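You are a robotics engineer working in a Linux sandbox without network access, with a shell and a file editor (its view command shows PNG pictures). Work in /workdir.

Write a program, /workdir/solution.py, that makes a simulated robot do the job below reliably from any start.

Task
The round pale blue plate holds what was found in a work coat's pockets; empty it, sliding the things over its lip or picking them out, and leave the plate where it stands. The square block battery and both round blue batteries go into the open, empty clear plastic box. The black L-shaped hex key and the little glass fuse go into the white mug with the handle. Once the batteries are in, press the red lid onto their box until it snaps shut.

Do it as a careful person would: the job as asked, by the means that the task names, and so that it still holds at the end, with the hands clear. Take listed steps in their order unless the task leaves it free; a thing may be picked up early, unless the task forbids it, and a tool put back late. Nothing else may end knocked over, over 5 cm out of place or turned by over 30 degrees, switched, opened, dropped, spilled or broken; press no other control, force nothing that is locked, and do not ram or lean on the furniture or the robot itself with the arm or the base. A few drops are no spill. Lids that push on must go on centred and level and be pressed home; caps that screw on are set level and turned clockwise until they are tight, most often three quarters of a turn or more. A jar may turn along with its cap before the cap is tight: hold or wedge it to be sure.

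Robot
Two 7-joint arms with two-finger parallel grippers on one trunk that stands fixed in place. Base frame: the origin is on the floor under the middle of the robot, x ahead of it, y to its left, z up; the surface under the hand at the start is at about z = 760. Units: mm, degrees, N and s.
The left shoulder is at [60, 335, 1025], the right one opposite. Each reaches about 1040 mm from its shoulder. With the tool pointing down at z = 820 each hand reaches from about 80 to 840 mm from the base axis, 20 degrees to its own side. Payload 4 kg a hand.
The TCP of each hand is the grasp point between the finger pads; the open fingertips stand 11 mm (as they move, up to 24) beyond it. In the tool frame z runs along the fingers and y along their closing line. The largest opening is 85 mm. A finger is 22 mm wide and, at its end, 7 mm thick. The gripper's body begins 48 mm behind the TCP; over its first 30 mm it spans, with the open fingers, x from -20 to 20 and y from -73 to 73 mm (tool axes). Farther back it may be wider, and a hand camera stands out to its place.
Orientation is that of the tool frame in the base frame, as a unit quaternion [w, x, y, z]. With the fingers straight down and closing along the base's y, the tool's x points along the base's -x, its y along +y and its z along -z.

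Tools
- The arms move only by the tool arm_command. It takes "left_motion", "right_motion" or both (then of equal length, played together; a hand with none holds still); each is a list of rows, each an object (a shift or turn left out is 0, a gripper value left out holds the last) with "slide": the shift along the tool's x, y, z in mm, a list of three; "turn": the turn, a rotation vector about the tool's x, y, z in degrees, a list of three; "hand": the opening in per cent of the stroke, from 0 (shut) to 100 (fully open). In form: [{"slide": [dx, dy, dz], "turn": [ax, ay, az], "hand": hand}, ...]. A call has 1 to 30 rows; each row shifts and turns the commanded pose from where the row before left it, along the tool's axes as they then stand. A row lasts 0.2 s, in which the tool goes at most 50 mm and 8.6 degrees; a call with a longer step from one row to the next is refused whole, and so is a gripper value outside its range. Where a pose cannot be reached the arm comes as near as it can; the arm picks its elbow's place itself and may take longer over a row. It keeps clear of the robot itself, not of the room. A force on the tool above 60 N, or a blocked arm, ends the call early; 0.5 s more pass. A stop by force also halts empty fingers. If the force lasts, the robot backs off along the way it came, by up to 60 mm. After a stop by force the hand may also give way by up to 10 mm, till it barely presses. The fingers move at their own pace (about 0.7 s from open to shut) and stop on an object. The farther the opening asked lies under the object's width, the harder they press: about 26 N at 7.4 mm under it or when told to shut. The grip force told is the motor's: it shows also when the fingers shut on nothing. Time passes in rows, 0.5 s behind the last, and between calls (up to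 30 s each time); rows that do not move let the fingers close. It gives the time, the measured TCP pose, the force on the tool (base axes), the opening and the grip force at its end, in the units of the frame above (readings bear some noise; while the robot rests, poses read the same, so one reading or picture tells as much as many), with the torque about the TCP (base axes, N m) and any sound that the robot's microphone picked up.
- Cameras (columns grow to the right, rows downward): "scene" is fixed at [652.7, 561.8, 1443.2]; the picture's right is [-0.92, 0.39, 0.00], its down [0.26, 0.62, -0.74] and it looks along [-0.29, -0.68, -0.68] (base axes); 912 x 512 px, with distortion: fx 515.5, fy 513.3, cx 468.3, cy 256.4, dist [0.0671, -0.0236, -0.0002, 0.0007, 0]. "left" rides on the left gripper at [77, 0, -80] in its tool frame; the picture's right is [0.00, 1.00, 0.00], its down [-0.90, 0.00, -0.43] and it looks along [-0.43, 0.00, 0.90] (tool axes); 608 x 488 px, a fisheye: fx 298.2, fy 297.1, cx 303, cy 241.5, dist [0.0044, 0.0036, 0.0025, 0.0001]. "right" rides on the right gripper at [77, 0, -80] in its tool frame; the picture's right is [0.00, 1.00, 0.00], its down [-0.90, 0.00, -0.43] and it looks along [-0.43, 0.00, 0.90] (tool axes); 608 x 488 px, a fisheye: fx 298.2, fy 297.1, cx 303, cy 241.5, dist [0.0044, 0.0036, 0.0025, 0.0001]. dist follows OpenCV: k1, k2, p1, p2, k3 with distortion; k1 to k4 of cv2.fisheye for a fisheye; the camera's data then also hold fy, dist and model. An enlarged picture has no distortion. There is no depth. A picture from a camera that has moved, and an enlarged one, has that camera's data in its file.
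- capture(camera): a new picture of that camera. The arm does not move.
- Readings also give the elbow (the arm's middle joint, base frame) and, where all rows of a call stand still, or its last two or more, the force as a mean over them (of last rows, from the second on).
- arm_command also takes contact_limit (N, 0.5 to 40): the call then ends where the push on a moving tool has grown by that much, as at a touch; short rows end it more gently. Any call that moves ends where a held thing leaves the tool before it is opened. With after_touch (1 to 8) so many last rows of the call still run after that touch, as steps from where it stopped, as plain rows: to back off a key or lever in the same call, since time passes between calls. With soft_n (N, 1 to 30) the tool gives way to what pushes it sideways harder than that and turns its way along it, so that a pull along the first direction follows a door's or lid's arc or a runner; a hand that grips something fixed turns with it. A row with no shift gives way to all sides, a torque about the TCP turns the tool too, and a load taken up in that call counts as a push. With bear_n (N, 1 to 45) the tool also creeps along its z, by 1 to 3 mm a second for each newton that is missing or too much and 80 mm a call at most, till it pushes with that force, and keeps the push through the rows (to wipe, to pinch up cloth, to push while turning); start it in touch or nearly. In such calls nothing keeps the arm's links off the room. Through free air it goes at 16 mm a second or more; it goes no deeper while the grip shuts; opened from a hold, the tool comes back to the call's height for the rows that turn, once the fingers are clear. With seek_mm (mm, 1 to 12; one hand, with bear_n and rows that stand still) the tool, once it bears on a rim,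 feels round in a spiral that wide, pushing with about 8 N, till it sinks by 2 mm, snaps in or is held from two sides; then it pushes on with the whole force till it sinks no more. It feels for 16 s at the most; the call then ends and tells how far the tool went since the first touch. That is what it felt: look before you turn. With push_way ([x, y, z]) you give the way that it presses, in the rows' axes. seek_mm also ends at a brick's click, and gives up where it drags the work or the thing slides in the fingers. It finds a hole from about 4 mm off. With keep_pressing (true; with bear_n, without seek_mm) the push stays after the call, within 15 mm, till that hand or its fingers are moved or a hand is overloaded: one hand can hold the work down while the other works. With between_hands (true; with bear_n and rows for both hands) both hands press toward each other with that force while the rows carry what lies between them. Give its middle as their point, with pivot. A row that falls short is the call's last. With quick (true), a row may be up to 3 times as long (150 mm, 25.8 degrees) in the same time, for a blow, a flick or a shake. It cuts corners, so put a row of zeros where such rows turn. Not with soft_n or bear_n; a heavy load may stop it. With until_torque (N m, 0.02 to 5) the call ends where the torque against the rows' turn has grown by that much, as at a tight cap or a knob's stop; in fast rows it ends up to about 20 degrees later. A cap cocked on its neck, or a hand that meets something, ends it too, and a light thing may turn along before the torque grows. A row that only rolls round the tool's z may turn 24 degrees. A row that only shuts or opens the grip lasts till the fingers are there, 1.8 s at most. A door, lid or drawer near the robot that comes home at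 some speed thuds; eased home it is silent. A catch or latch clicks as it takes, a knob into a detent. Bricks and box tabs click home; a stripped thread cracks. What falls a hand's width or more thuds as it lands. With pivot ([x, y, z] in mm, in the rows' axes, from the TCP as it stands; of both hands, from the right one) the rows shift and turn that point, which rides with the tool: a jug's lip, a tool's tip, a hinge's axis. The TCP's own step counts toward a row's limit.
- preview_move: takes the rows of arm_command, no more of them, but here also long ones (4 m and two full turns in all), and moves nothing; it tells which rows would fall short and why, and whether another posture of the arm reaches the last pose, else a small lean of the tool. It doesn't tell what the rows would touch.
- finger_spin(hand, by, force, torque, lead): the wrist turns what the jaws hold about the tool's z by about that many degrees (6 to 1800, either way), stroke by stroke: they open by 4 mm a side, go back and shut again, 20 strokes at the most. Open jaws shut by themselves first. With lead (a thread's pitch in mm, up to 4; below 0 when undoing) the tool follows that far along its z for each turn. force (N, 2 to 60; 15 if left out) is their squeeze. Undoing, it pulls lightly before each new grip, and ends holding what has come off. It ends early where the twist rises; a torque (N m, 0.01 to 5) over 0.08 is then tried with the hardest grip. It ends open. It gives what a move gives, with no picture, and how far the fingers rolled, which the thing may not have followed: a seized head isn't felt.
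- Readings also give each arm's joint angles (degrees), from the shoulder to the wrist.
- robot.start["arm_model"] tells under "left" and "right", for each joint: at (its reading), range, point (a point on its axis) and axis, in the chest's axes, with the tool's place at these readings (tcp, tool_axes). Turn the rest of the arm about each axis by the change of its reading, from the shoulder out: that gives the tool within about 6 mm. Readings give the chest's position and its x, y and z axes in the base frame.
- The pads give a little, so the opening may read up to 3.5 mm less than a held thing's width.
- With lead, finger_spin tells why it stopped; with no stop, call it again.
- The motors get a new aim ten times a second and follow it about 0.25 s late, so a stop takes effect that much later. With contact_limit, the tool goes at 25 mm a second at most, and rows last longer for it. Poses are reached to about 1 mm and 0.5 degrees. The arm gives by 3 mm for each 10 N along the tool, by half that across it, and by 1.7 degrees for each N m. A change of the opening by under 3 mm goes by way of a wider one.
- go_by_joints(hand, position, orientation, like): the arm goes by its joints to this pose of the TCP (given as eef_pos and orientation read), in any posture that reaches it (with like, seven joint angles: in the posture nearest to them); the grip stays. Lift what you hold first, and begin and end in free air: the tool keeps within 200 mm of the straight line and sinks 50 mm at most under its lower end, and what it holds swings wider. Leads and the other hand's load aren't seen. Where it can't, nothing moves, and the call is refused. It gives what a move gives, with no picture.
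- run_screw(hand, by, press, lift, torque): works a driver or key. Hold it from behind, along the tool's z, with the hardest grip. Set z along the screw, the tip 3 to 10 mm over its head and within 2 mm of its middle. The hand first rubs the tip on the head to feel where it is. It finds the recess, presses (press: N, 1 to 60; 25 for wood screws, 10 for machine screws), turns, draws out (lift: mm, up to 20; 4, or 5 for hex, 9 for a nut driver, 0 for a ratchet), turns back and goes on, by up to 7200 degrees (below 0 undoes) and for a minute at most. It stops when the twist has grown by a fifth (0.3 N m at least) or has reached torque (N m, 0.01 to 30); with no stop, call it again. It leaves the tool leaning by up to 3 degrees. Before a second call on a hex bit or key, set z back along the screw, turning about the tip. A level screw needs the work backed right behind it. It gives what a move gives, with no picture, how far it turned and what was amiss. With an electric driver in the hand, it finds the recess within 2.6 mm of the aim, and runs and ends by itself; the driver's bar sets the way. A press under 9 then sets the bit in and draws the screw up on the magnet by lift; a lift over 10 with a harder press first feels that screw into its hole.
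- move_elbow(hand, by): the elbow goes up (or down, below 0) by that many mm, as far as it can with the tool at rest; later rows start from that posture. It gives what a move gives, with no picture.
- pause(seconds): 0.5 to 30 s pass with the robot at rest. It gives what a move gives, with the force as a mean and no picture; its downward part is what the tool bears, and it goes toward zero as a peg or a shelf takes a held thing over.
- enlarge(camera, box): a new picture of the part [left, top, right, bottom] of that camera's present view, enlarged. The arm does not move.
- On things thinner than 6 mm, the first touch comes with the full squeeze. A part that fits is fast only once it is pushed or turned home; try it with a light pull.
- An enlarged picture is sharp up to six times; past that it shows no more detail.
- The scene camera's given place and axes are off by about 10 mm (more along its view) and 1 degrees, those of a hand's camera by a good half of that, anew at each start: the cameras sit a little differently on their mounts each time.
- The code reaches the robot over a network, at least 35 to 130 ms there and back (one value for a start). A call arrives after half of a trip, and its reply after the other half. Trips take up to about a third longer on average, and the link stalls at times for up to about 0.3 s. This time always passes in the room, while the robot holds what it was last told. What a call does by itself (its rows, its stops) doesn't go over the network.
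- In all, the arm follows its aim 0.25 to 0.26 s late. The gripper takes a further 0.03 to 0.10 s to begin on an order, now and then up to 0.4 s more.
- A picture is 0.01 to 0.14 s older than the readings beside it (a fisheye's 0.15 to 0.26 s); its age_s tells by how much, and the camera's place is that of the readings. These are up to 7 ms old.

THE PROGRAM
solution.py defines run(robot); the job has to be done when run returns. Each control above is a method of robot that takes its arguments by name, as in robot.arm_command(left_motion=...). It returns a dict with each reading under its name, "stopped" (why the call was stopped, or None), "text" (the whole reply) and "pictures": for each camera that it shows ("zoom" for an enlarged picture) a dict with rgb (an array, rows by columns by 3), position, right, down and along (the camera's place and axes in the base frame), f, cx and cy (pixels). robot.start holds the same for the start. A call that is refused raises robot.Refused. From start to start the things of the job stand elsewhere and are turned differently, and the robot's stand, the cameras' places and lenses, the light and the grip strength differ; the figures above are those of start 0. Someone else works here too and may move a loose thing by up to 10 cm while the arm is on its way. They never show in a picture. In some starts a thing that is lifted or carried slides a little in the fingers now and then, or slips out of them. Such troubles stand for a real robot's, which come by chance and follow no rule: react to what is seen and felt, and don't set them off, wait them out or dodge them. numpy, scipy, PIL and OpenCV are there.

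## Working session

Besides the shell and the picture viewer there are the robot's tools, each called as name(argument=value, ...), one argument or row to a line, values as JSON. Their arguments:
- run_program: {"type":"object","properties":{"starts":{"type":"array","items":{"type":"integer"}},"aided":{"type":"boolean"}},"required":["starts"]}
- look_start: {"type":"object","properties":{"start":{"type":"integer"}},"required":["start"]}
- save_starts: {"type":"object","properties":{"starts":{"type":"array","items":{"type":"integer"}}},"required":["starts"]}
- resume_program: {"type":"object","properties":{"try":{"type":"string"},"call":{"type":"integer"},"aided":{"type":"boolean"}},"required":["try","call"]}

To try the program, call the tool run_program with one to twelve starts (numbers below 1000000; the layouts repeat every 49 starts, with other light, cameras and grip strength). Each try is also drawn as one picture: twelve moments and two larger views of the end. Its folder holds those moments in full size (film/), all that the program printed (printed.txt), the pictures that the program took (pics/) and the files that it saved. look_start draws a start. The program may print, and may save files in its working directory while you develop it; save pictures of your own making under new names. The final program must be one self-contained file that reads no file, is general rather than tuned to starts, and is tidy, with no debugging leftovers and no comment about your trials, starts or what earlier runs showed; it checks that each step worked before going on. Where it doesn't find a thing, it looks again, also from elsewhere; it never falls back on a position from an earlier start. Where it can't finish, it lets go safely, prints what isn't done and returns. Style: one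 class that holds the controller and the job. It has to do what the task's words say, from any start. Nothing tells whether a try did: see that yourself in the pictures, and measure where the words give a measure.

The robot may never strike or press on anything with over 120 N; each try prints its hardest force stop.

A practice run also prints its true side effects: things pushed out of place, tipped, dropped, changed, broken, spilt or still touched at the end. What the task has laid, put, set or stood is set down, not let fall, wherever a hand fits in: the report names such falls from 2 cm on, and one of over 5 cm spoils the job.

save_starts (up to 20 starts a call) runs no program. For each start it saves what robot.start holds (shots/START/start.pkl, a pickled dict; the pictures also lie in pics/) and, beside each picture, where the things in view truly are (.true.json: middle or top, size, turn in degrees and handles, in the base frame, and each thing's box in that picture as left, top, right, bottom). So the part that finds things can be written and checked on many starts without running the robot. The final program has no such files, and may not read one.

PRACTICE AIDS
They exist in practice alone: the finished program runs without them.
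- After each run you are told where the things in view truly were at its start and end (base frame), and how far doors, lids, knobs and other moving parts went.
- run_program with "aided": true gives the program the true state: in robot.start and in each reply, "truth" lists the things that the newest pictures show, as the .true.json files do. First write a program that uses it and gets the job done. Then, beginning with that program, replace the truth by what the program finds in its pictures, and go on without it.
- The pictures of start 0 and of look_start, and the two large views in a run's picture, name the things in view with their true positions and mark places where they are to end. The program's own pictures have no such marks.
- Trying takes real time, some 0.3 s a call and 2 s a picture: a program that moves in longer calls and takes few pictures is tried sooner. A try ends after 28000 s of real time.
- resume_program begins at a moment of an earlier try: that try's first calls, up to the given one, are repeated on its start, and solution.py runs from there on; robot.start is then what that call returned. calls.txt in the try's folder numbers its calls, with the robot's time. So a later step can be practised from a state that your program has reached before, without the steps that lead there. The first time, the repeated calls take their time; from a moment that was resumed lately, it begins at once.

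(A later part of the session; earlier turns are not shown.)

```bash
cd /workdir/dev; cat p_head.py p_vis.py p_move.py
```

```text
"""Empty the pocket plate: batteries into the box, fuse and key into the mug, lid onto the box.

Units are mm, degrees and N in the base frame. A tool attitude is (yaw, pitch): at (0, 0) the
fingers point down and the camera is on the robot's side; a positive pitch raises the camera.
"""
from itertools import combinations, product
from types import SimpleNamespace

import cv2
import numpy as np
from scipy.optimize import least_squares
from scipy.spatial.transform import Rotation

TABLE = 760.0
CLEAR = TABLE + 155             # the TCP's height on its ways over the bench
UP = np.array([0.0, 0.0, 1.0])
SIDE = {'left': 1, 'right': -1}
STROKE = 85.0
TIP = 24.0                      # from the TCP to the ends of nearly shut fingers
FINGER = 11.0                   # half of a finger's width
SHOULDER = np.array([60.0, 335.0, 1025.0])
UPPER_ARM, FOREARM, WRIST = 420.8, 314.3, 309.5
EASY_JOINTS = np.array([165, 118, 165, 138, 165, 108, 160])
EASY_YAW = 115.0                # the middle of the left wrist's range; the right one's is the opposite
CAMERA = np.array([77.0, 0.0, -80.0])

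# Shapes of the things; heights count from what they stand on.
PLATE = SimpleNamespace(radius=113.0, rim=28.0, floor=4.3, flat=65.0, slope=0.48)
MUG = SimpleNamespace(radius=39.8, rim=95.0, floor=7.0)
BOX = SimpleNamespace(length=161.2, width=90.0, corner=26.5, rim=60.6, floor=4.0)
LID = SimpleNamespace(length=171.5, width=98.0, corner=32.0, top=27.0, recess=23.0, skirt=10.0,
                      border=12.0, pinch=42.5, seated=4.6, tab=3.5)
BLOCK = (48.0, 26.0, 18.0)
CELL = (50.0, 14.0, 14.0)
FUSE = (32.0, 6.3, 6.3)
KEY = (95.0, 36.0, 5.0)
NAMES = {'cell': 'the round batteries', 'block': 'the block battery', 'fuse': 'the glass fuse',
         'key': 'the hex key'}
HOMES = {'cell': 'box', 'block': 'box', 'fuse': 'mug', 'key': 'mug'}
SURE = 0.6                      # share of an outline that has to lie on edges


def heading(yaw):
    """Level unit vector that is turned by yaw from the x axis."""
    return np.array([np.cos(np.radians(yaw)), np.sin(np.radians(yaw)), 0.0])


def spin(yaw, pitch=0.0, roll=0.0):
    return Rotation.from_euler('ZYX', [yaw, pitch, roll], degrees=True).as_matrix()


def attitude(yaw, pitch=0.0, roll=0.0):
    """The tool's axes, as columns."""
    return spin(yaw, pitch, roll) @ np.diag([-1.0, 1.0, -1.0])


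def angles_of(axes):
    """Yaw, pitch and roll of the tool's axes."""
    return Rotation.from_matrix(axes @ attitude(0)).as_euler('ZYX', degrees=True)


def easy_yaw(hand, yaw):
    """The yaw or its opposite, whichever keeps the wrist farther from its stops."""
    return nearest(yaw, SIDE[hand] * EASY_YAW, 180)


def nearest(angle, to, period=360.0):
    """The angle, give or take whole periods, that lies nearest to another."""
    return to + (angle - to + period / 2) % period - period / 2


def at_height(point, z):
    return np.array([point[0], point[1], z], float)


def level_span(vectors):
    return np.hypot(vectors[..., 0], vectors[..., 1])


def apart(a, b):
    """Level distance between two points."""
    return float(np.hypot(a[0] - b[0], a[1] - b[1]))


def on_plane(eye, directions, z):
    """Where lines from an eye reach a height."""
    return eye + directions * (z - eye[2]) / directions[..., 2:]


def lattice(*spans):
    """All combinations of the given coordinates, one point to a row."""
    return np.stack(np.meshgrid(*spans, indexing='ij'), -1).reshape(-1, len(spans)).astype(float)


def floor_grid(middle, reach, step):
    """A level square of points round a middle; its rows run along x, its columns along y."""
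    span = np.arange(-round(reach / step), round(reach / step) + 1) * step
    return (middle + lattice(span, span, [0])).reshape(len(span), len(span), 3)


def posture(hand, place, angles):
    """Joint angles for a tool pose with the elbow at its highest, and the span up to the wrist."""
    side, axes = SIDE[hand], attitude(*angles)
    reach = place - WRIST * axes[:, 2] - SHOULDER * [1, side, 1]
    span = np.linalg.norm(reach)
    cosines = [(span ** 2 + UPPER_ARM ** 2 - FOREARM ** 2) / (2 * UPPER_ARM * span),
               (span ** 2 - UPPER_ARM ** 2 - FOREARM ** 2) / (2 * UPPER_ARM * FOREARM)]
    rise, elbow = np.degrees(np.arccos(np.clip(cosines, -1, 1)))
    bearing = np.degrees(np.arctan2(reach[1], reach[0]))
    lean = np.degrees(np.arccos(reach[2] / span)) - rise
    wrist = spin(bearing, lean + elbow).T @ axes @ spin(180)
    twist, bend, roll = Rotation.from_matrix(wrist).as_euler('ZYZ', degrees=True)
    if abs(twist) > 90:
        twist, bend, roll = nearest(twist, 0, 180), -bend, nearest(roll + 180, 0)
    return np.array([-side * bearing, lean, 0, elbow, side * twist, bend, side * roll]), span


def strain(hand, place, angles):
    """By how far a pose lies outside the arm's comfortable reach."""
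    joints, span = posture(hand, place, angles)
    return max(0.0, span - 720) + 3 * np.maximum(0, np.abs(joints) - EASY_JOINTS).sum()


def clash(place, angles, opening, points):
    """How far the deepest of the points reaches into the room that the hand and its camera need."""
    axes, half = attitude(*angles), opening / 2
    lowest = place[2] + TIP * axes[2, 2] - FINGER * abs(axes[2, 0])
    local = (points - place) @ axes
    local = local[(points[:, 2] > lowest) | (local[:, 2] < 0)]
    behind = TIP - local[:, 2]
    gaps = np.maximum(np.abs(local[:, 0]) - np.interp(behind, [35, 36, 72, 100], [FINGER, 22, 22, 40]),
                      np.abs(local[:, 1]) - np.interp(behind, [25, 45, 72], [half + 8, half + 33, 73]))
    return -np.minimum(gaps - 2.5, np.linalg.norm(local - CAMERA, axis=1) - 30).min(initial=0)


def remount(view, mount):
    """Set a view's camera pose: the one told, with the mount's three shifts and three turns."""
    place, axes = view.told
    view.place = place + axes @ mount[:3]
    view.axes = axes @ Rotation.from_rotvec(mount[3:], degrees=True).as_matrix()


def project(view, points):
    """Pixels of points in a hand camera's fisheye picture."""
    local = (points - view.place) @ view.axes
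    off = np.hypot(local[..., 0], local[..., 1]) + 1e-9
    angle = np.arctan2(off, local[..., 2])
    bent = angle * np.polyval([*view.dist[::-1], 1.0], np.minimum(angle, 1.6) ** 2)
    return local[..., :2] * (bent / off)[..., None] * view.focal + view.centre


def rays(view, pixels):
    """Directions in which a hand camera sees the pixels."""
    flat = (pixels - view.centre) / view.focal
    bent = np.linalg.norm(flat, axis=-1) + 1e-9
    angle = bent
    for _ in range(5):
        angle = bent / np.polyval([*view.dist[::-1], 1.0], angle ** 2)
    local = np.concatenate([flat * (np.sin(angle) / bent)[..., None], np.cos(angle)[..., None]], -1)
    return local @ view.axes.T


def sample(image, pixels):
    """Values of an image at an array of pixels, zero outside it."""
    grid = pixels.reshape(-1, pixels.shape[-2], 2).astype(np.float32)
    values = cv2.remap(image, grid, None, cv2.INTER_LINEAR, borderMode=cv2.BORDER_CONSTANT)
    return values.reshape(pixels.shape[:-1] + image.shape[2:])


def unhidden(view):
    """1 where the picture shows the room, 0 where the gripper or the lens's rim hides it."""
    free = np.zeros(view.rgb.shape[:2], np.float32)
    cv2.circle(free, np.rint(view.centre).astype(int), 310, 1.0, -1)
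    place, axes = view.tool
    half, tip = view.opening / 2, TIP + 2 - 13 * (view.opening / STROKE) ** 3
    finger = np.array([(13, half - 1, tip), (13, half + 9, tip), (14, half + 19, -8), (20, half + 23, -26),
                       (22, 80, -62), (22, 80, -90), (22, 8, -90), (14, half - 2, -25), (-13, half - 1, -15),
                       (-13, half - 1, tip)])
    for side in (1, -1):
        corners = project(view, place + (finger * [1, side, 1]) @ axes.T)
        cv2.fillPoly(free, [np.rint(corners).astype(np.int32)], 0.0)
    free[-65:] = free[:3] = free[:, :3] = free[:, -3:] = 0
    return free


def disc(width):
    return cv2.getStructuringElement(cv2.MORPH_ELLIPSE, (int(width) | 1,) * 2)


def tones(view, tint):
    """Measures of colour that do not depend on how bright the light is; 'battery' runs from -1 to 1."""
    logs = np.log(cv2.GaussianBlur(view.rgb.astype(np.float32), (0, 0), 0.6) + 8) - np.float32(tint)
    red, green, blue = cv2.split(logs)
    violet = blue - green - 0.12 * np.maximum(blue - red, 0)
    over_print = disc(8 * view.focal[0] / max(view.place[2] - TABLE - 30, 100))
    battery = cv2.morphologyEx(cv2.morphologyEx(violet, cv2.MORPH_OPEN, disc(3)), cv2.MORPH_CLOSE, over_print)
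    lid = np.clip(red - green + np.minimum(blue - green, 0), 0, 0.6)
    return {'blue': blue - red, 'red': lid, 'grey': -np.abs(blue - red + 0.1),
            'pale': logs.min(axis=2), 'dark': -logs.max(axis=2), 'battery': np.clip((battery - 0.16) / 0.06, -1, 1)}


def outline(tone, length, width, corner, rings=((0, 0),), spacing=4.0):
    """A rounded block as rings of (height, inset), with the tone that is stronger inside than round it."""
    points, normals = [], []
    for quarter, (across, along) in enumerate([(length, width), (width, length)] * 2):
        straight = np.arange(spacing / 2, along - 2 * corner, spacing) - along / 2 + corner
        arc = np.linspace(0, 90, int(corner * np.pi / 2 / spacing) + 2)[:-1]
        outward = np.array([heading(0)] * len(straight) + [heading(angle) for angle in arc])
        core = np.c_[np.full(len(outward), across / 2 - corner),
                     np.r_[straight, np.full(len(arc), along / 2 - corner)], np.zeros(len(outward))]
        points.append((core + corner * outward) @ spin(90 * quarter).T)
        normals.append(outward @ spin(90 * quarter).T)
    points, normals = np.vstack(points), np.vstack(normals)
    return SimpleNamespace(tone=tone, normals=normals, yaws=[0] if length == width else range(0, 180, 3),
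                           rings=np.array([points + height * UP - inset * normals for height, inset in rings]))


OUTLINES = {
    'plate': outline('blue', 2 * PLATE.radius, 2 * PLATE.radius, PLATE.radius),
    'mug': outline('pale', 2 * MUG.radius, 2 * MUG.radius, MUG.radius, ((0, 0), (5 - MUG.rim, 1)), 3),
    'box': outline('pale', BOX.length, BOX.width, BOX.corner),
    'lid': outline('red', LID.length, LID.width, LID.corner, ((0, 4), (-1.2, 1.2), (-4, 0), (-16, 0))),
}


BATTERIES = [('cell', CELL, outline('battery', 39, 14, 1, ((0, 0), (5, 2), (-5, 2)), 2.5)),
             ('block', (26, 18, 48), outline('battery', 26, 18, 2, ((21, 0), (-24, 0)), 2.5)),
             ('block', (48, 26, 18), outline('battery', 45, 26, 2, ((9, 0), (-9, 0)), 2.5)),
             ('block', (48, 18, 26), outline('battery', 45, 18, 2, ((13, 0), (-13, 0)), 2.5))]


def stroke(start, end, flank, ends_there):
    """Points and weights that add up to 1 along a thin line, and to less if it is wider or runs on."""
    spine = np.linspace([*start, 0], [*end, 0], 8)
    along = (spine[-1] - spine[0]) / np.linalg.norm(spine[-1] - spine[0])
    across = np.cross(UP, along)
    points = [spine + offset * across for offset in (1, -1, flank, -flank)]
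    points.append(spine[-1] + np.linspace(5, 9, 8)[:, None] * along)
    return np.vstack(points), np.repeat([0.5, 0.5, -0.5, -0.5, -0.8 * ends_there], 8) / 8


def key_strokes(side):
    """The hex key round the middle of its long leg; the bend lies ahead, the short leg to one side."""
    half = KEY[0] / 2
    return [stroke((-3, 0), (2 - half, 0), 6, True), stroke((0, 0), (half - 11, 0), 6, False),
            stroke((half - 2.5, 9 * side), (half - 2.5, (KEY[1] - 5) * side), 6, True)]


SHAFTS = {'fuse': outline('dark', FUSE[0], 6.8, 1, spacing=2.5), 'key': outline('dark', KEY[0], 5.5, 1, spacing=2.5)}
STROKES = {'fuse': {1: [stroke((3 * end, 0), (14.5 * end, 0), 6.5, True) for end in (1, -1)]},
           'key': {side: key_strokes(side) for side in (1, -1)}}


def stand_out(chart, seen, level, width=13):
    """0 to 1: how far a map rises above its surroundings in narrow marks, measured by a level."""
    around = cv2.morphologyEx(np.where(seen, chart, 99), cv2.MORPH_OPEN, disc(width))
    return np.tanh(np.maximum(chart - around, 0) / level)


def rating(parts):
    """How well all strokes of a figure match."""
    return (np.mean(parts, axis=0) + np.min(parts, axis=0)) / 2


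def correlate(chart, points, weights):
    """For each cell of a map, the weighted sum of the cells that lie at the points from it."""
    cells = np.rint(points[:, :2]).astype(int)
    low = np.minimum(cells.min(axis=0), 0)
    kernel = np.zeros(np.maximum(cells.max(axis=0), 0) - low + 1, np.float32)
    np.add.at(kernel, tuple((cells - low).T), weights)
    return cv2.filter2D(chart, -1, kernel, anchor=(-low[1], -low[0]), borderType=cv2.BORDER_CONSTANT)


def chart(views, images, grid):
    """The mean of what the views' images show at the grid's points."""
    pixels = [project(view, grid) for view in views]
    seen = [sample(view.free, at) for view, at in zip(views, pixels)]
    total = sum(sample(image, at) * part for image, at, part in zip(images, pixels, seen))
    return total / np.maximum(sum(seen), 1e-3)


def yaw_of(axes):
    return float(np.degrees(np.arctan2(axes[1, 0], axes[0, 0])))


def silhouette(shape, at, axes, eye):
    """Points and outward normals of the edge that a shape shows to an eye."""
    eye = (eye - at) @ axes
    flat = eye + (shape.rings - eye) * (eye[2] / (eye[2] - shape.rings[..., 2:]))
    outermost = np.argmax(np.sum(flat * shape.normals, axis=2), axis=0)
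    return at + shape.rings[outermost, np.arange(len(outermost))] @ axes.T, shape.normals @ axes.T


def scan_outline(views, shape, middle, reach):
    """The place at the middle's height and the yaw at which a level outline meets the most edges."""
    step, size = 2.0, np.linalg.norm(shape.rings[0], axis=1).max() + 2
    grid = floor_grid(middle, reach + size, step)
    field, count = np.zeros((2, *grid.shape[:2]), np.float32), 0.5
    for view in views:
        pixels = project(view, grid)
        slope = -np.array(np.gradient(cv2.GaussianBlur(sample(view.tones[shape.tone], pixels), (0, 0), 0.8)))
        seen = cv2.erode(sample(view.free, pixels), None)
        field += seen * slope / (np.hypot(*slope) + 0.05)
        count = count + seen
    field, near, finds = np.float32(field / count), np.linalg.norm(grid - middle, axis=2) <= reach, []
    for yaw in shape.yaws:
        points, normals = shape.rings[0] @ spin(yaw).T / step, shape.normals @ spin(yaw).T
        score = near * sum(correlate(field[axis], points, normals[:, axis]) for axis in (0, 1))
        finds.append((score.max(), grid[np.unravel_index(score.argmax(), score.shape)], yaw))
    return max(finds, key=lambda find: find[0])[1:]


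def fit_outline(views, shape, at, axes, freedom, reaches=(5, 3, 2, 2)):
    """Draw a pose to the edges in the views, within its freedom to shift along and turn about its axes.

    Gives the place, the axes and the share of the outline in sight that lies on an edge.
    """
    own = np.kron(np.eye(2), axes)
    change, stiffness = np.zeros(6), own @ np.diag(2.0 / np.square(freedom)) @ own.T
    for reach in reaches:
        rows, gaps, strengths = [], [], []
        for view in views:
            points, normals = silhouette(shape, at, axes, view.place)
            steps = np.linspace(-reach, reach, 33)
            pixels = project(view, points[:, None] + normals[:, None] * steps[:, None])
            slope = -np.gradient(sample(view.tones[shape.tone], pixels), axis=1)
            slope /= np.linalg.norm(pixels[:, 17] - pixels[:, 16], axis=1)[:, None]
            peak = np.argmax(slope * (1 - 0.4 * (steps / reach) ** 2), axis=1)
            strength = slope[np.arange(len(peak)), peak]
            crest = np.maximum(slope - 0.6 * strength[:, None], 1e-9) * (abs(steps - steps[peak, None]) < 1.5)
            edges = points + normals * (crest @ steps / crest.sum(axis=1))[:, None]
            across = np.cross(edges - view.place, np.cross(axes[:, 2], normals))
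            across /= np.linalg.norm(across, axis=1)[:, None]
            seen = sample(view.free, pixels).min(axis=1) > 0.99
            rows.append(np.c_[across, np.radians(np.cross(points - at, across))][seen])
            gaps.append(np.sum(across * (edges - points), axis=1)[seen])
            strengths.append(strength[seen])
        rows, gaps, strengths = np.vstack(rows), np.concatenate(gaps), np.concatenate(strengths)
        step = np.zeros(6)
        for slack in (reach, reach / 2, reach / 4, reach / 4):
            weighted = rows.T * np.clip(strengths / 0.08, 0, 1) / (1 + ((gaps - rows @ step) / slack) ** 2) ** 2
            step = np.linalg.solve(weighted @ rows + stiffness, weighted @ gaps - stiffness @ change)
        change += step
        at, axes = at + step[:3], Rotation.from_rotvec(step[3:], degrees=True).as_matrix() @ axes
    on_edge = (strengths > 0.03) & (abs(gaps - rows @ step) < 1.2)
    return at, axes, on_edge.sum() / max(len(on_edge), 0.5 * len(shape.normals))


def find_outline(kind, views, middle, reach):
    """The best match for the plate, mug, box or lid within reach of a middle. Only the lid may lie tilted."""
    at, yaw = scan_outline(views, OUTLINES[kind], middle, reach)
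    rise, tilt, reaches = (10, 8, (12, 8, 5, 3, 2, 2)) if kind == 'lid' else (3, 0.01, (5, 3, 2, 2))
    at, axes, share = fit_outline(views, OUTLINES[kind], at, spin(yaw), [20, 20, rise, tilt, tilt, 20], reaches)
    return SimpleNamespace(at=at, axes=axes, yaw=yaw_of(axes), share=share)


def body(thing):
    """Points that cover a small thing's top."""
    length, width, height = thing.size
    if thing.kind == 'key':
        flat = np.vstack([lattice(np.arange(0, length, 2.0), [-2.5, 2.5]),
                          lattice([length - 5, length], thing.side * np.arange(0, width - 2, 2.0))]) - [length / 2, 0]
    else:
        flat = lattice(np.linspace(-length / 2, length / 2, 25), np.linspace(-width / 2, width / 2, 7))
    return thing.at + np.c_[flat, np.full(len(flat), height / 2)] @ spin(thing.yaw).T


class Job:
    """Drives the arms, finds the things in the hand cameras' pictures and does the job."""

    def __init__(self, robot):
        self.robot = robot
        self.reading = dict(robot.start)
        self.snapped = False
        self.mount = {hand: np.zeros(6) for hand in SIDE}
        self.tint = {hand: np.zeros(3) for hand in SIDE}
        self.survey = []
        self.plate = self.box = self.mug = self.lid = self.lid_home = None
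        self.contents = {'box': 0.0, 'mug': 0.0}
        self.held = {}
        self.misses = []
        self.unseen = []
        self.losses = []

    # ------------------------------------------------------------------ arms

    def call(self, control, **arguments):
        reply = getattr(self.robot, control)(**arguments)
        self.reading.update(reply)
        if any(line.startswith('heard') and 'snap' in line for line in reply['text'].splitlines()):
            self.snapped = True
        return reply

    def place(self, hand):
        return np.array(self.reading[hand + '_eef_pos'], float)

    def axes(self, hand):
        w, x, y, z = self.reading[hand + '_orientation']
        return Rotation.from_quat([x, y, z, w]).as_matrix()

    def angles(self, hand):
        return angles_of(self.axes(hand))

    def width(self, hand):
        return self.reading[hand + '_width']

    def move_hands(self, goals, step=45.0, **options):
        """Straight moves to {hand: (place, angles)}; gives the reason for a stop, or None."""
        legs = {}
        for hand, (place, angles) in goals.items():
            start = self.angles(hand)
            end = start if angles is None else nearest(np.r_[angles, 0.0][:3], start)
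            legs[hand] = place - self.place(hand), start, end
        count = max(max(np.linalg.norm(shift) / step, np.linalg.norm(end - start) / 7.5, 1)
                    for shift, start, end in legs.values())
        count = int(np.ceil(count))
        motions = {}
        for hand, (shift, start, end) in legs.items():
            frames = [attitude(*between) for between in np.linspace(start, end, count + 1)]
            motions[hand] = [{'slide': (a.T @ shift / count).tolist(),
                              'turn': Rotation.from_matrix(a.T @ b).as_rotvec(degrees=True).tolist()}
                             for a, b in zip(frames, frames[1:])]
        for first in range(0, count, 22):
            rows = {hand + '_motion': motion[first:first + 22] for hand, motion in motions.items()}
            stopped = self.call('arm_command', **rows, **options)['stopped']
            if stopped:
                return stopped
        return None

    def move(self, hand, place, angles=None, **options):
        return self.move_hands({hand: (np.asarray(place, float), angles)}, **options)

    def shift(self, hand, by, **options):
        return self.move(hand, self.place(hand) + by, **options)

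    def settle(self, hand, place, angles=None, within=0.9, **options):
        """Move, then trim until the measured place is right; tells whether it got there."""
        if self.move(hand, place, angles, **options):
            return False
        for _ in range(3):
            error = place - self.place(hand)
            if np.linalg.norm(error) < within or self.shift(hand, 0.7 * error):
                break
        return np.linalg.norm(place - self.place(hand)) < within + 2

    def swing(self, hand, place, angles):
        """Go through free air into the elbow-up posture, so that no joint winds up to its stop."""
        x, y, z, w = Rotation.from_matrix(attitude(*angles)).as_quat()
        try:
            return self.call('go_by_joints', hand=hand, position=place.tolist(), orientation=[w, x, y, z],
                             like=np.clip(posture(hand, place, angles)[0], -170, 170).tolist())['stopped']
        except self.robot.Refused:
            start, end = self.angles(hand), np.r_[angles, 0.0][:3]
            halfway = (nearest(start, [EASY_YAW * SIDE[hand], 0, 0]) + nearest(end, [EASY_YAW * SIDE[hand], 0, 0])) / 2
            return (self.move(hand, (self.place(hand) + place) / 2, halfway, step=35)
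                    or self.move(hand, place, angles, step=35))

    def travel(self, hand, place, angles, height=CLEAR, opening=None):
        """Go to a pose by way of a height that clears the bench; tells whether it got there."""
        here = self.place(hand)
        far = apart(here, place) > 25 or abs(nearest(angles[0] - self.angles(hand)[0], 0)) > 20
        if far and here[2] < height - 10 and self.move(hand, at_height(here, height), step=30):
            return False
        if opening is not None and abs(self.width(hand) - opening) > 1.5:
            self.grip(hand, opening)
        if far and self.swing(hand, at_height(place, max(height, place[2])), angles):
            return False
        if (not far or place[2] < height) and self.move(hand, place, angles, step=30):
            return False
        askew = Rotation.from_matrix(self.axes(hand).T @ attitude(*angles)).magnitude()
        return np.linalg.norm(place - self.place(hand)) < 12 and np.degrees(askew) < 6

    def lower(self, hand, z, past, limit=2.5, step=1.0):
        """Go down, by `past` beyond z at most, until the tool touches; gives the height over z.

        A stop well above z is tried once more, as the force's noise can pass for a touch.
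        """
        goal = at_height(self.place(hand), z - past)
        for _ in range(2):
            stopped = self.move(hand, goal, step=step, contact_limit=limit)
            if not stopped or 'left the tool' in stopped or self.place(hand)[2] < z + 1.2:
                break
        return self.place(hand)[2] - z

    def grip(self, hand, opening):
        row = {'hand': float(np.clip(100 * opening / STROKE, 0, 100))}
        self.call('arm_command', **{hand + '_motion': [row]})
        return self.width(hand)

    def take(self, hand, grasp):
        """Shut the fingers and lift a little; tells whether the thing came along, else backs off."""
        self.grip(hand, grasp.squeeze)
        self.held[hand], grasp.felt_at = grasp, self.place(hand)
        grasp.taken = self.place(hand), self.axes(hand)
        if self.holds(hand):
            self.shift(hand, 20 * UP, step=6)
        return self.holds(hand) or self.give_up(hand, grasp)

    def give_up(self, hand, grasp):
        """Leave a thing and note the grasp as one that failed."""
        self.misses.append(grasp)
        self.let_go(hand, grasp.opening)
        self.shift(hand, 60 * UP, step=15)
        return False

    def holds(self, hand):
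        """Whether the fingers, squeezed anew if slack, still have their thing; notes about where it was lost."""
        if hand not in self.held:
            return False
        grasp = self.held[hand]
        if self.reading[hand + '_gripper_force'] < 4:
            self.grip(hand, grasp.squeeze)
        back, grasp.felt_at = grasp.felt_at - self.place(hand), self.place(hand)
        if abs(self.width(hand) - grasp.across) > 2.5 or self.reading[hand + '_gripper_force'] < 4:
            del self.held[hand]
            self.losses.append(at_height(self.place(hand) + back * 90 / max(level_span(back), 180), TABLE))
        return hand in self.held

    def let_go(self, hand, opening):
        self.held.pop(hand, None)
        self.grip(hand, opening)

    def park(self, hand):
        """Take a hand up and to its own side, out of the other one's way."""
        place = np.array([400.0, 380.0 * SIDE[hand], 1050.0])
        if np.linalg.norm(place - self.place(hand)) > 20:
            self.travel(hand, place, (SIDE[hand] * 90, 0), CLEAR + 50)
```

```bash
cd /workdir/dev; cat p_job.py
```

```text
    # --------------------------------------------------------------- picking

    @staticmethod
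    def grasps(thing):
        """The ways to take a thing, the best first. Leaning fingers pinch it with their low corners."""
        length, width, height = thing.size
        base, across = thing.at[2] - height / 2, height if thing.kind == 'key' else width
        if thing.kind == 'key':
            usual = [(along, turn, pitch) for along in (-31.5, -26.5) for turn, pitch in ((180, 20), (0, -20))]
            awkward = [(26, 0, 20), (26, 180, -20)]
        elif thing.kind == 'fuse':
            usual = list(product((0, -4, 4), (0, 180), [20]))
            awkward = [(0, 0, 45), (0, 180, 45)]
        elif height > 40:
            usual, awkward = list(product([0], (0, 180, 90, 270), [0])), []
        else:
            usual = list(product((0, -7, 7, -13, 13), (0, 180), [0]))
            awkward = [(along, turn, pitch) for pitch in (25, 42) for along, turn in ((10, 0), (-10, 180))]
        for rank, (along, turn, pitch) in enumerate(usual + awkward):
            angles, span = (thing.yaw + turn, pitch), length if turn % 180 else across
            hang = 0.0 if pitch else max(1.7, height - 22)
            tips = at_height(thing.at + along * heading(thing.yaw), base + hang)
            yield SimpleNamespace(
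                thing=thing, angles=angles, tips=tips, along=along, across=span, hang=hang,
                place=tips + FINGER * abs(np.sin(np.radians(pitch))) * UP - TIP * attitude(*angles)[:, 2],
                opening=span + (18 if height > 40 else 13 if HOMES[thing.kind] == 'box' else 9.5),
                squeeze=span - (4.5 if thing.kind == 'fuse' else 9), cost=0.15 * rank + 12 * (rank >= len(usual)))

    def best_grasp(self, hand, thing, obstacles):
        """The grasp that best fits into the reach, between the obstacles and on the plate's slope."""
        grasps, walls = list(self.grasps(thing)), self.walls()
        for grasp in grasps:
            (yaw, pitch), half = grasp.angles, grasp.opening / 2
            grasp.clash, *near = (clash(grasp.place, grasp.angles, grasp.opening, points)
                                  for points in (walls, *obstacles))
            ends = lattice([-FINGER, 0, FINGER], [-half - 7, half + 7], [0])
            ends[:, 2] = -np.sin(np.radians(pitch)) * ends[:, 0]
            ends = grasp.tips + ends @ spin(yaw).T - ends[:, 2].min() * UP
            stilted = max(0.0, np.max(self.ground(ends) - ends[:, 2]))
            failed = sum(apart(miss.place, grasp.place) < 3 and abs(nearest(miss.angles[0] - yaw, 0)) < 15
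                         for miss in self.misses)
            grasp.cost += (3 * grasp.clash + 2 * np.minimum(near, 6).sum() + (3 if pitch else 1) * stilted + 4 * failed
                           + 0.5 * strain(hand, grasp.place, grasp.angles)
                           + 0.004 * abs(nearest(yaw - EASY_YAW * SIDE[hand], 0)))
        return min(grasps, key=lambda grasp: grasp.cost)

    def pick(self, hand, thing, obstacles):
        """Take a thing, looking once more from just above it; tells whether it is held."""
        for _ in range(3):
            grasp = self.best_grasp(hand, thing, obstacles)
            if grasp.clash > 18:
                return False
            hover = grasp.place - 65 * attitude(*grasp.angles)[:, 2]
            self.travel(hand, hover, grasp.angles, opening=grasp.opening)
            before, thing = thing, self.find_again(self.look(hand), thing)
            if thing is None and any(apart(place, before.at) < 4 for place in self.unseen):
                thing = before      # found here twice, so it has not gone but is hidden from this side
            if thing is None:
                self.unseen.append(before.at)
                return False
            if apart(thing.at, before.at) < 4 and abs(nearest(thing.yaw - before.yaw, 0, 180)) < 8:
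                break
        grasp = min(self.grasps(thing), key=lambda way: np.linalg.norm(way.place - grasp.place)
                    + np.abs(nearest(np.subtract(way.angles, grasp.angles), 0)).sum())
        leaning = grasp.angles[1] != 0
        clear = thing.size[2] - grasp.hang + (4 if apart(thing.at, self.plate) < PLATE.flat else 14)
        if (self.settle(hand, grasp.place + clear * UP, grasp.angles, step=20, contact_limit=8)
                and self.lower(hand, grasp.place[2], *((5, 2.5, 1) if leaning else (0, 4, 3))) < clear - 2):
            return self.take(hand, grasp)
        return self.give_up(hand, grasp)

    def carry(self, hand, place, angles, height):
        """Travel with a thing in hand; tells whether both got there."""
        there = self.travel(hand, place, angles, max(height, CLEAR))
        return self.holds(hand) and there

    def put_back(self, hand):
        """Set down what the hand still holds where it was taken."""
        if self.holds(hand):
            grasp = self.held[hand]
            self.carry(hand, grasp.place + 40 * UP, grasp.angles, CLEAR + 50)
            if self.holds(hand):
                self.lower(hand, grasp.place[2], 5, 3, 2)
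            self.let_go(hand, grasp.opening)
            self.shift(hand, 60 * UP, step=15)

    # --------------------------------------------------------------- placing

    def put_in_box(self, hand, grasp):
        """Set a battery down on a free part of the box's floor, the fingers closing along the box."""
        yaw = easy_yaw(hand, self.box.yaw + 90)
        if not self.carry(hand, self.box.at + 45 * heading(yaw) + 85 * UP, (yaw, 0), CLEAR):
            return False
        views = self.look(hand)
        if not self.update('box', hand, views):
            return False
        taken = self.blue_in_box(views)
        slots = ((0, 32, -32, 16, -16, 40, -40) if grasp.thing.size[2] > 40
                 else np.array([1, -1, 0.3, -0.3]) * (28 - grasp.across / 2))
        slot = min(slots, key=lambda slot: np.sum(np.abs(taken - slot) < grasp.across / 2 + 8) // 12)
        angles = (nearest(self.box.yaw + 90, yaw, 180), 0)
        middle = attitude(*angles) @ grasp.taken[1].T @ (grasp.thing.at - grasp.taken[0])
        floor = self.box.at + slot * self.box.axes[:, 0] + (BOX.floor - BOX.rim) * UP
        place = floor + grasp.thing.size[2] / 2 * UP - middle
        self.settle(hand, place + 75 * UP, angles, within=2)
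        self.move(hand, place + 22 * UP, step=5, contact_limit=5)
        down = self.lower(hand, place[2], 12, 3, 2) < 25 and self.holds(hand)
        if down:
            self.let_go(hand, grasp.across + 7)
        self.shift(hand, 75 * UP, step=20)
        return down

    def aim_at_mug(self, hand, grasp, yaw):
        """Bring the held thing near the mug; gives a view of both if the mug has stayed in its place."""
        poses = [(self.mug.at + 60 * heading(yaw) + 75 * UP, (yaw, pitch)) for pitch in (grasp.angles[1], 10, 0, 30)]
        place, angles = min(poses, key=lambda pose: strain(hand, *pose))
        if not self.carry(hand, place, angles, place[2]):
            return None
        views = self.look(hand)
        return views[0] if self.update('mug', hand, views) else None

    def put_fuse_in_mug(self, hand, grasp):
        """Lower the fuse into the mug as far as the hand fits, and let it go there."""
        if self.aim_at_mug(hand, grasp, 90 * SIDE[hand]) is None:
            return False
        leans = [(yaw * SIDE[hand], pitch) for pitch in (0, 6, -6, 12, -12) for yaw in (90, 135, 180)]
        angles = min(leans, key=lambda lean: strain(hand, self.mug.at - 22 * UP, lean))
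        place = self.mug.at + 5 * attitude(*angles)[:, 2]
        self.move(hand, place + 50 * UP, angles, step=25)
        self.settle(hand, place + 32 * UP, angles, within=1.5)
        self.move(hand, place - 5 * UP, step=5, contact_limit=4)
        down = self.lower(hand, self.mug.at[2] - 22, 3, 2.5, 2) < 15 and self.holds(hand)
        if down:
            self.shift(hand, 2 * UP)
            self.let_go(hand, grasp.across + 3.5)
        self.shift(hand, 85 * UP, step=20)
        return down

    def put_key_in_mug(self, hand, grasp):
        """Turn the key bend down and stand it on the mug's floor. Held by its bend, it goes to the plate first."""
        if grasp.along > 0:
            grasp.place = grasp.place + self.on_ground(self.plate, KEY[2] / 2) - grasp.thing.at
            self.put_back(hand)
            return False
        lean = np.sign(grasp.angles[1])
        yaw = min((yaw * SIDE[hand] + (0 if lean > 0 else 180) for yaw in (100, 120, 140, 80, 160)),
                  key=lambda yaw: sum(strain(hand, self.mug.at + rise * UP, (yaw, -55 * lean)) for rise in (0, 100)))
        view = self.aim_at_mug(hand, grasp, yaw)
        if view is None:
            return False
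        key, sunk = self.key_in_hand(view, grasp)
        angles = (yaw, (max(sunk, 0) - 55) * lean)
        key = key @ attitude(*angles).T
        middle = (key.min(axis=0) + key.max(axis=0)) / 2
        place = at_height(self.mug.at - middle, self.mug.at[2] - MUG.rim + MUG.floor - key[:, 2].min())
        self.shift(hand, 55 * UP)
        if not self.carry(hand, place + 130 * UP, angles, place[2] + 130):
            return False
        self.settle(hand, place + 104 * UP, angles, within=1.5, step=20)
        self.move(hand, place + 15 * UP, step=5, contact_limit=4)
        down = self.lower(hand, place[2], 12, 3, 2) < 25 and self.holds(hand)
        if down:
            self.let_go(hand, 14)
            self.shift(hand, 20 * UP - 40 * self.axes(hand)[:, 2], step=10)
        self.shift(hand, 100 * UP, step=30)
        return down

    def stow(self, kind, count, put):
        """Move the things of a kind to their place, trying again after a miss or a slip."""
        hand, seen, set_down = self.take_turn(getattr(self, HOMES[kind])), 0, 0
        for _ in range(5 + 2 * count):
            thing, obstacles = self.locate(hand, kind)
            if thing is None:
                if set_down >= count:
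                    print(f'Not sure: {NAMES[kind]} went into the {HOMES[kind]} but could not be seen there.')
                return set_down >= count
            if self.pick(hand, thing, obstacles):
                released = any(self.holds(hand) and put(hand, self.held[hand]) for _ in range(4))
                self.put_back(hand)
                where, arrived = at_height(self.place(hand), TABLE), self.arrived(hand, kind)
                if released and not arrived:
                    self.losses.append(where)
                seen, set_down = seen + arrived, set_down + released
            if seen == count:
                return True
        return False

    # ------------------------------------------------------------------- lid

    def lid_grasp(self, hand):
        """The pinch on the middle of a long side's border that is easiest to reach."""
        ways, walls = [], self.walls()
        for side, flip, pitch in product((1, -1), (0, 180), range(20, 50, 5)):
            tips = self.lid.at + self.lid.axes @ [0, side * LID.pinch, LID.recess - LID.top]
            axes = self.lid.axes @ attitude(flip, pitch)
            angles = angles_of(axes)
            place = tips - (TIP - 0.8) * axes[:, 2] + FINGER * axes[:, 0] + 4 * heading(angles[0])
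            cost = strain(hand, place, angles) + strain(hand, place + 110 * UP, angles)
            cost += 0.1 * pitch + 0.02 * abs(nearest(angles[0] - 90 * SIDE[hand], 0)) + 0.02 * place[0]
            cost += 2 * clash(place, angles, 30, walls) + 4 * sum(apart(miss.place, place) < 25 for miss in self.misses)
            ways.append(SimpleNamespace(place=place, angles=angles, across=LID.border, opening=30, squeeze=0, cost=cost,
                                        lid=((self.lid.at - place - UP) @ axes, axes.T @ self.lid.axes)))
        return min(ways, key=lambda way: way.cost)

    def pick_lid(self, hand):
        """Pinch the lid's border with the fingers just off the recess, so that it does not tip."""
        grasp = self.lid_grasp(hand)
        hover = grasp.place - 75 * attitude(*grasp.angles)[:, 2]
        self.travel(hand, hover, grasp.angles, max(CLEAR, hover[2]), grasp.opening)
        views = self.look(hand)
        if not self.update('lid', hand, views):
            return False
        if self.lid_on_its_back(views[0]):
            self.turn_lid_over(hand)
            return False
        grasp = self.lid_grasp(hand)
        self.travel(hand, grasp.place + 40 * UP, grasp.angles)
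        self.settle(hand, grasp.place + 9 * UP, grasp.angles, step=20, contact_limit=8)
        short = self.lower(hand, grasp.place[2], 6, 2)
        self.settle(hand, grasp.place + (short + 1) * UP, within=0.45)
        self.grip(hand, LID.border - 2)
        return self.take(hand, grasp)

    def tab_grasp(self, hand):
        """A pinch on a tab of the upturned lid, with the pose that then has it on edge where it first lay."""
        ways, walls = [], self.walls()
        for end, side, turn in product((1, -1), (1, -1), (-110, -90, -70, 70, 90, 110)):
            axes = self.lid.axes @ attitude(90 * side, -42)
            tips = self.lid.at + self.lid.axes @ [end * (LID.length - LID.tab) / 2, 5 * side, -3]
            place, angles = tips - TIP * axes[:, 2], angles_of(axes)
            lean = (self.lid_home.yaw + turn, 76)
            middle = at_height(self.lid_home.at, TABLE + 44) - 26 * heading(lean[0])
            on_edge = middle - attitude(*lean) @ axes.T @ (self.lid.at - place), lean
            cost = sum(strain(hand, *pose) + 2 * clash(*pose, 30, walls) for pose in ((place, angles), on_edge))
            cost += 0.02 * abs(abs(turn) - 90) + 8 * sum(apart(miss.place, place) < 15 for miss in self.misses)
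            ways.append(SimpleNamespace(place=place, angles=angles, across=LID.tab, opening=30, squeeze=0, cost=cost,
                                        on_edge=on_edge))
        return min(ways, key=lambda way: way.cost)

    def turn_lid_over(self, hand):
        """Stand the upturned lid on its long edge, leaning on the fingers, and draw them out from under it."""
        grasp = self.tab_grasp(hand)
        self.travel(hand, grasp.place + 100 * UP, grasp.angles, CLEAR + 50, grasp.opening)
        self.move(hand, grasp.place + 30 * UP, step=5, contact_limit=4)
        self.settle(hand, grasp.place + 28 * UP, contact_limit=4)
        self.lower(hand, grasp.place[2], 12, 2.5, 2)
        self.shift(hand, 2 * UP)
        place, angles = grasp.on_edge
        if self.take(hand, grasp) and self.carry(hand, place + 70 * UP, angles, CLEAR + 50):
            self.lower(hand, place[2], 15, 2.5, 3)
            self.let_go(hand, grasp.opening)
            tips = self.place(hand) + TIP * self.axes(hand)[:, 2]
            for back, pitch in ((30, angles[1]), (60, 20), (100, 20)):
                lean = (angles[0], pitch)
                self.move(hand, tips + back * heading(lean[0]) - TIP * attitude(*lean)[:, 2], lean, step=10)
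            self.shift(hand, 100 * UP, step=30)
            self.look_for_lid(hand, self.lid_home.at)
        else:
            self.recover_lid(hand)

    def recover_lid(self, hand):
        """Set the lid down if it is still held, or else see where it fell."""
        if self.holds(hand):
            self.put_back(hand)
        else:
            self.look_for_lid(hand, self.losses[-1])

    def look_for_lid(self, hand, near):
        self.lid = SimpleNamespace(at=at_height(near, TABLE + LID.top + 5), yaw=self.lid.yaw, axes=self.lid.axes)
        self.update('lid', hand, self.look_twice(hand, self.lid.at, 220))

    def lid_over_box(self, hand, grasp):
        """Tool pose that has the held lid level, with its skirt on the box's rim."""
        middle, frame = grasp.lid
        poses = [(self.box.at + (LID.top - LID.skirt) * UP - axes @ middle, angles_of(axes))
                 for axes in (spin(self.box.yaw + turn) @ frame.T for turn in (0, 180))]
        return min(poses, key=lambda pose: strain(hand, *pose) + 0.1 * abs(nearest(pose[1][0] - 85 * SIDE[hand], 0)))

    def lay_lid(self, hand, grasp):
        """Carry the lid beside the box, see both once more, and set it down on the rim."""
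        place, angles = self.lid_over_box(hand, grasp)
        outward = attitude(*angles) @ grasp.lid[0] * [1, 1, 0]
        beside = place + 2.2 * outward + 60 * heading(angles[0]) + 40 * UP
        if not self.carry(hand, beside, angles, beside[2] + 5):
            return False
        view, = self.look(hand)
        grasp.lid = self.lid_in_hand(view, grasp)
        view.free *= cv2.dilate(view.tones['red'], disc(7)) < 0.3
        if not self.update('box', hand, [view]):
            return False
        place, angles = self.lid_over_box(hand, grasp)
        self.move(hand, place + 30 * UP, angles, step=25)
        self.settle(hand, place + 13 * UP, angles, within=0.6)
        self.lower(hand, place[2], 6, 3, 2)
        down = self.holds(hand)
        if down:
            self.shift(hand, 0.8 * UP)
            self.let_go(hand, 17)
        self.shift(hand, 30 * UP, step=10)
        return down

    def press_lid(self, hand):
        """Press on the lid's middle, feeling round for its seat if it lies high; tells whether it is home."""
        seat, home = self.box.at[2] + LID.seated + TIP, False
        for _ in range(3):
            angles = (easy_yaw(hand, self.box.yaw), 0)
            self.travel(hand, at_height(self.lid.at, seat + 75) + 30 * heading(angles[0]), angles, opening=0)
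            if not self.update('lid', hand, self.look(hand)):
                continue
            if self.lid.at[2] < self.box.at[2] - 5:
                return False
            self.move(hand, at_height(self.lid.at, seat + 25), step=20)
            if self.lower(hand, seat + 18, 22, 2.5, 2) + 18 > 2:
                self.call('arm_command', **{hand + '_motion': [{}] * 3}, bear_n=12, seek_mm=7)
            if self.place(hand)[2] < seat + 2:
                self.call('arm_command', **{hand + '_motion': [{}] * 8}, bear_n=30)
            home = abs(self.place(hand)[2] - seat + 1.5) < 3
            self.shift(hand, 40 * UP, step=15)
            if home and self.snapped:
                break
        return home

    def close_box(self):
        """Lay the lid on the box and press it home, taking it up again if it slips or lies askew."""
        hand, self.lid_home = self.take_turn(self.box), self.lid
        for _ in range(10):
            if not self.pick_lid(hand):
                continue
            if any(self.holds(hand) and self.lay_lid(hand, self.held[hand]) for _ in range(4)):
                self.lid = SimpleNamespace(at=self.box.at + 10 * UP, yaw=self.box.yaw, axes=self.box.axes)
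                if self.press_lid(hand):
                    return self.snapped
            else:
                self.recover_lid(hand)
        return False

    # ------------------------------------------------------------------- job

    def take_turn(self, site):
        """The hand on the side of the box or the mug; the other one makes way."""
        hand, other = ('left', 'right') if site.at[1] > self.plate[1] else ('right', 'left')
        self.park(other)
        return hand

    def work(self, to_do):
        """Do the steps in their order, striking each off the list once it is seen to be done."""
        if not self.find_plate():
            print('The plate could not be found.')
            return
        self.survey_bench()
        for kind, count, put in (('cell', 2, self.put_in_box), ('block', 1, self.put_in_box),
                                 ('fuse', 1, self.put_fuse_in_mug), ('key', 1, self.put_key_in_mug)):
            if self.stow(kind, count, put):
                del to_do[kind]
        if 'cell' not in to_do and 'block' not in to_do and self.close_box():
            del to_do['lid']

    def run(self):
        to_do = {kind: f'{name} into the {HOMES[kind]}' for kind, name in NAMES.items()}
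        to_do['lid'] = 'the lid onto the box until it snaps shut'
        try:
            self.work(to_do)
        except self.robot.Refused as refusal:
            print('A call was refused:', refusal)
        for hand in SIDE:
            self.put_back(hand)
            self.park(hand)
        print('Not done: ' + '; '.join(to_do.values()) if to_do else 'Done.')


def run(robot):
    Job(robot).run()
```

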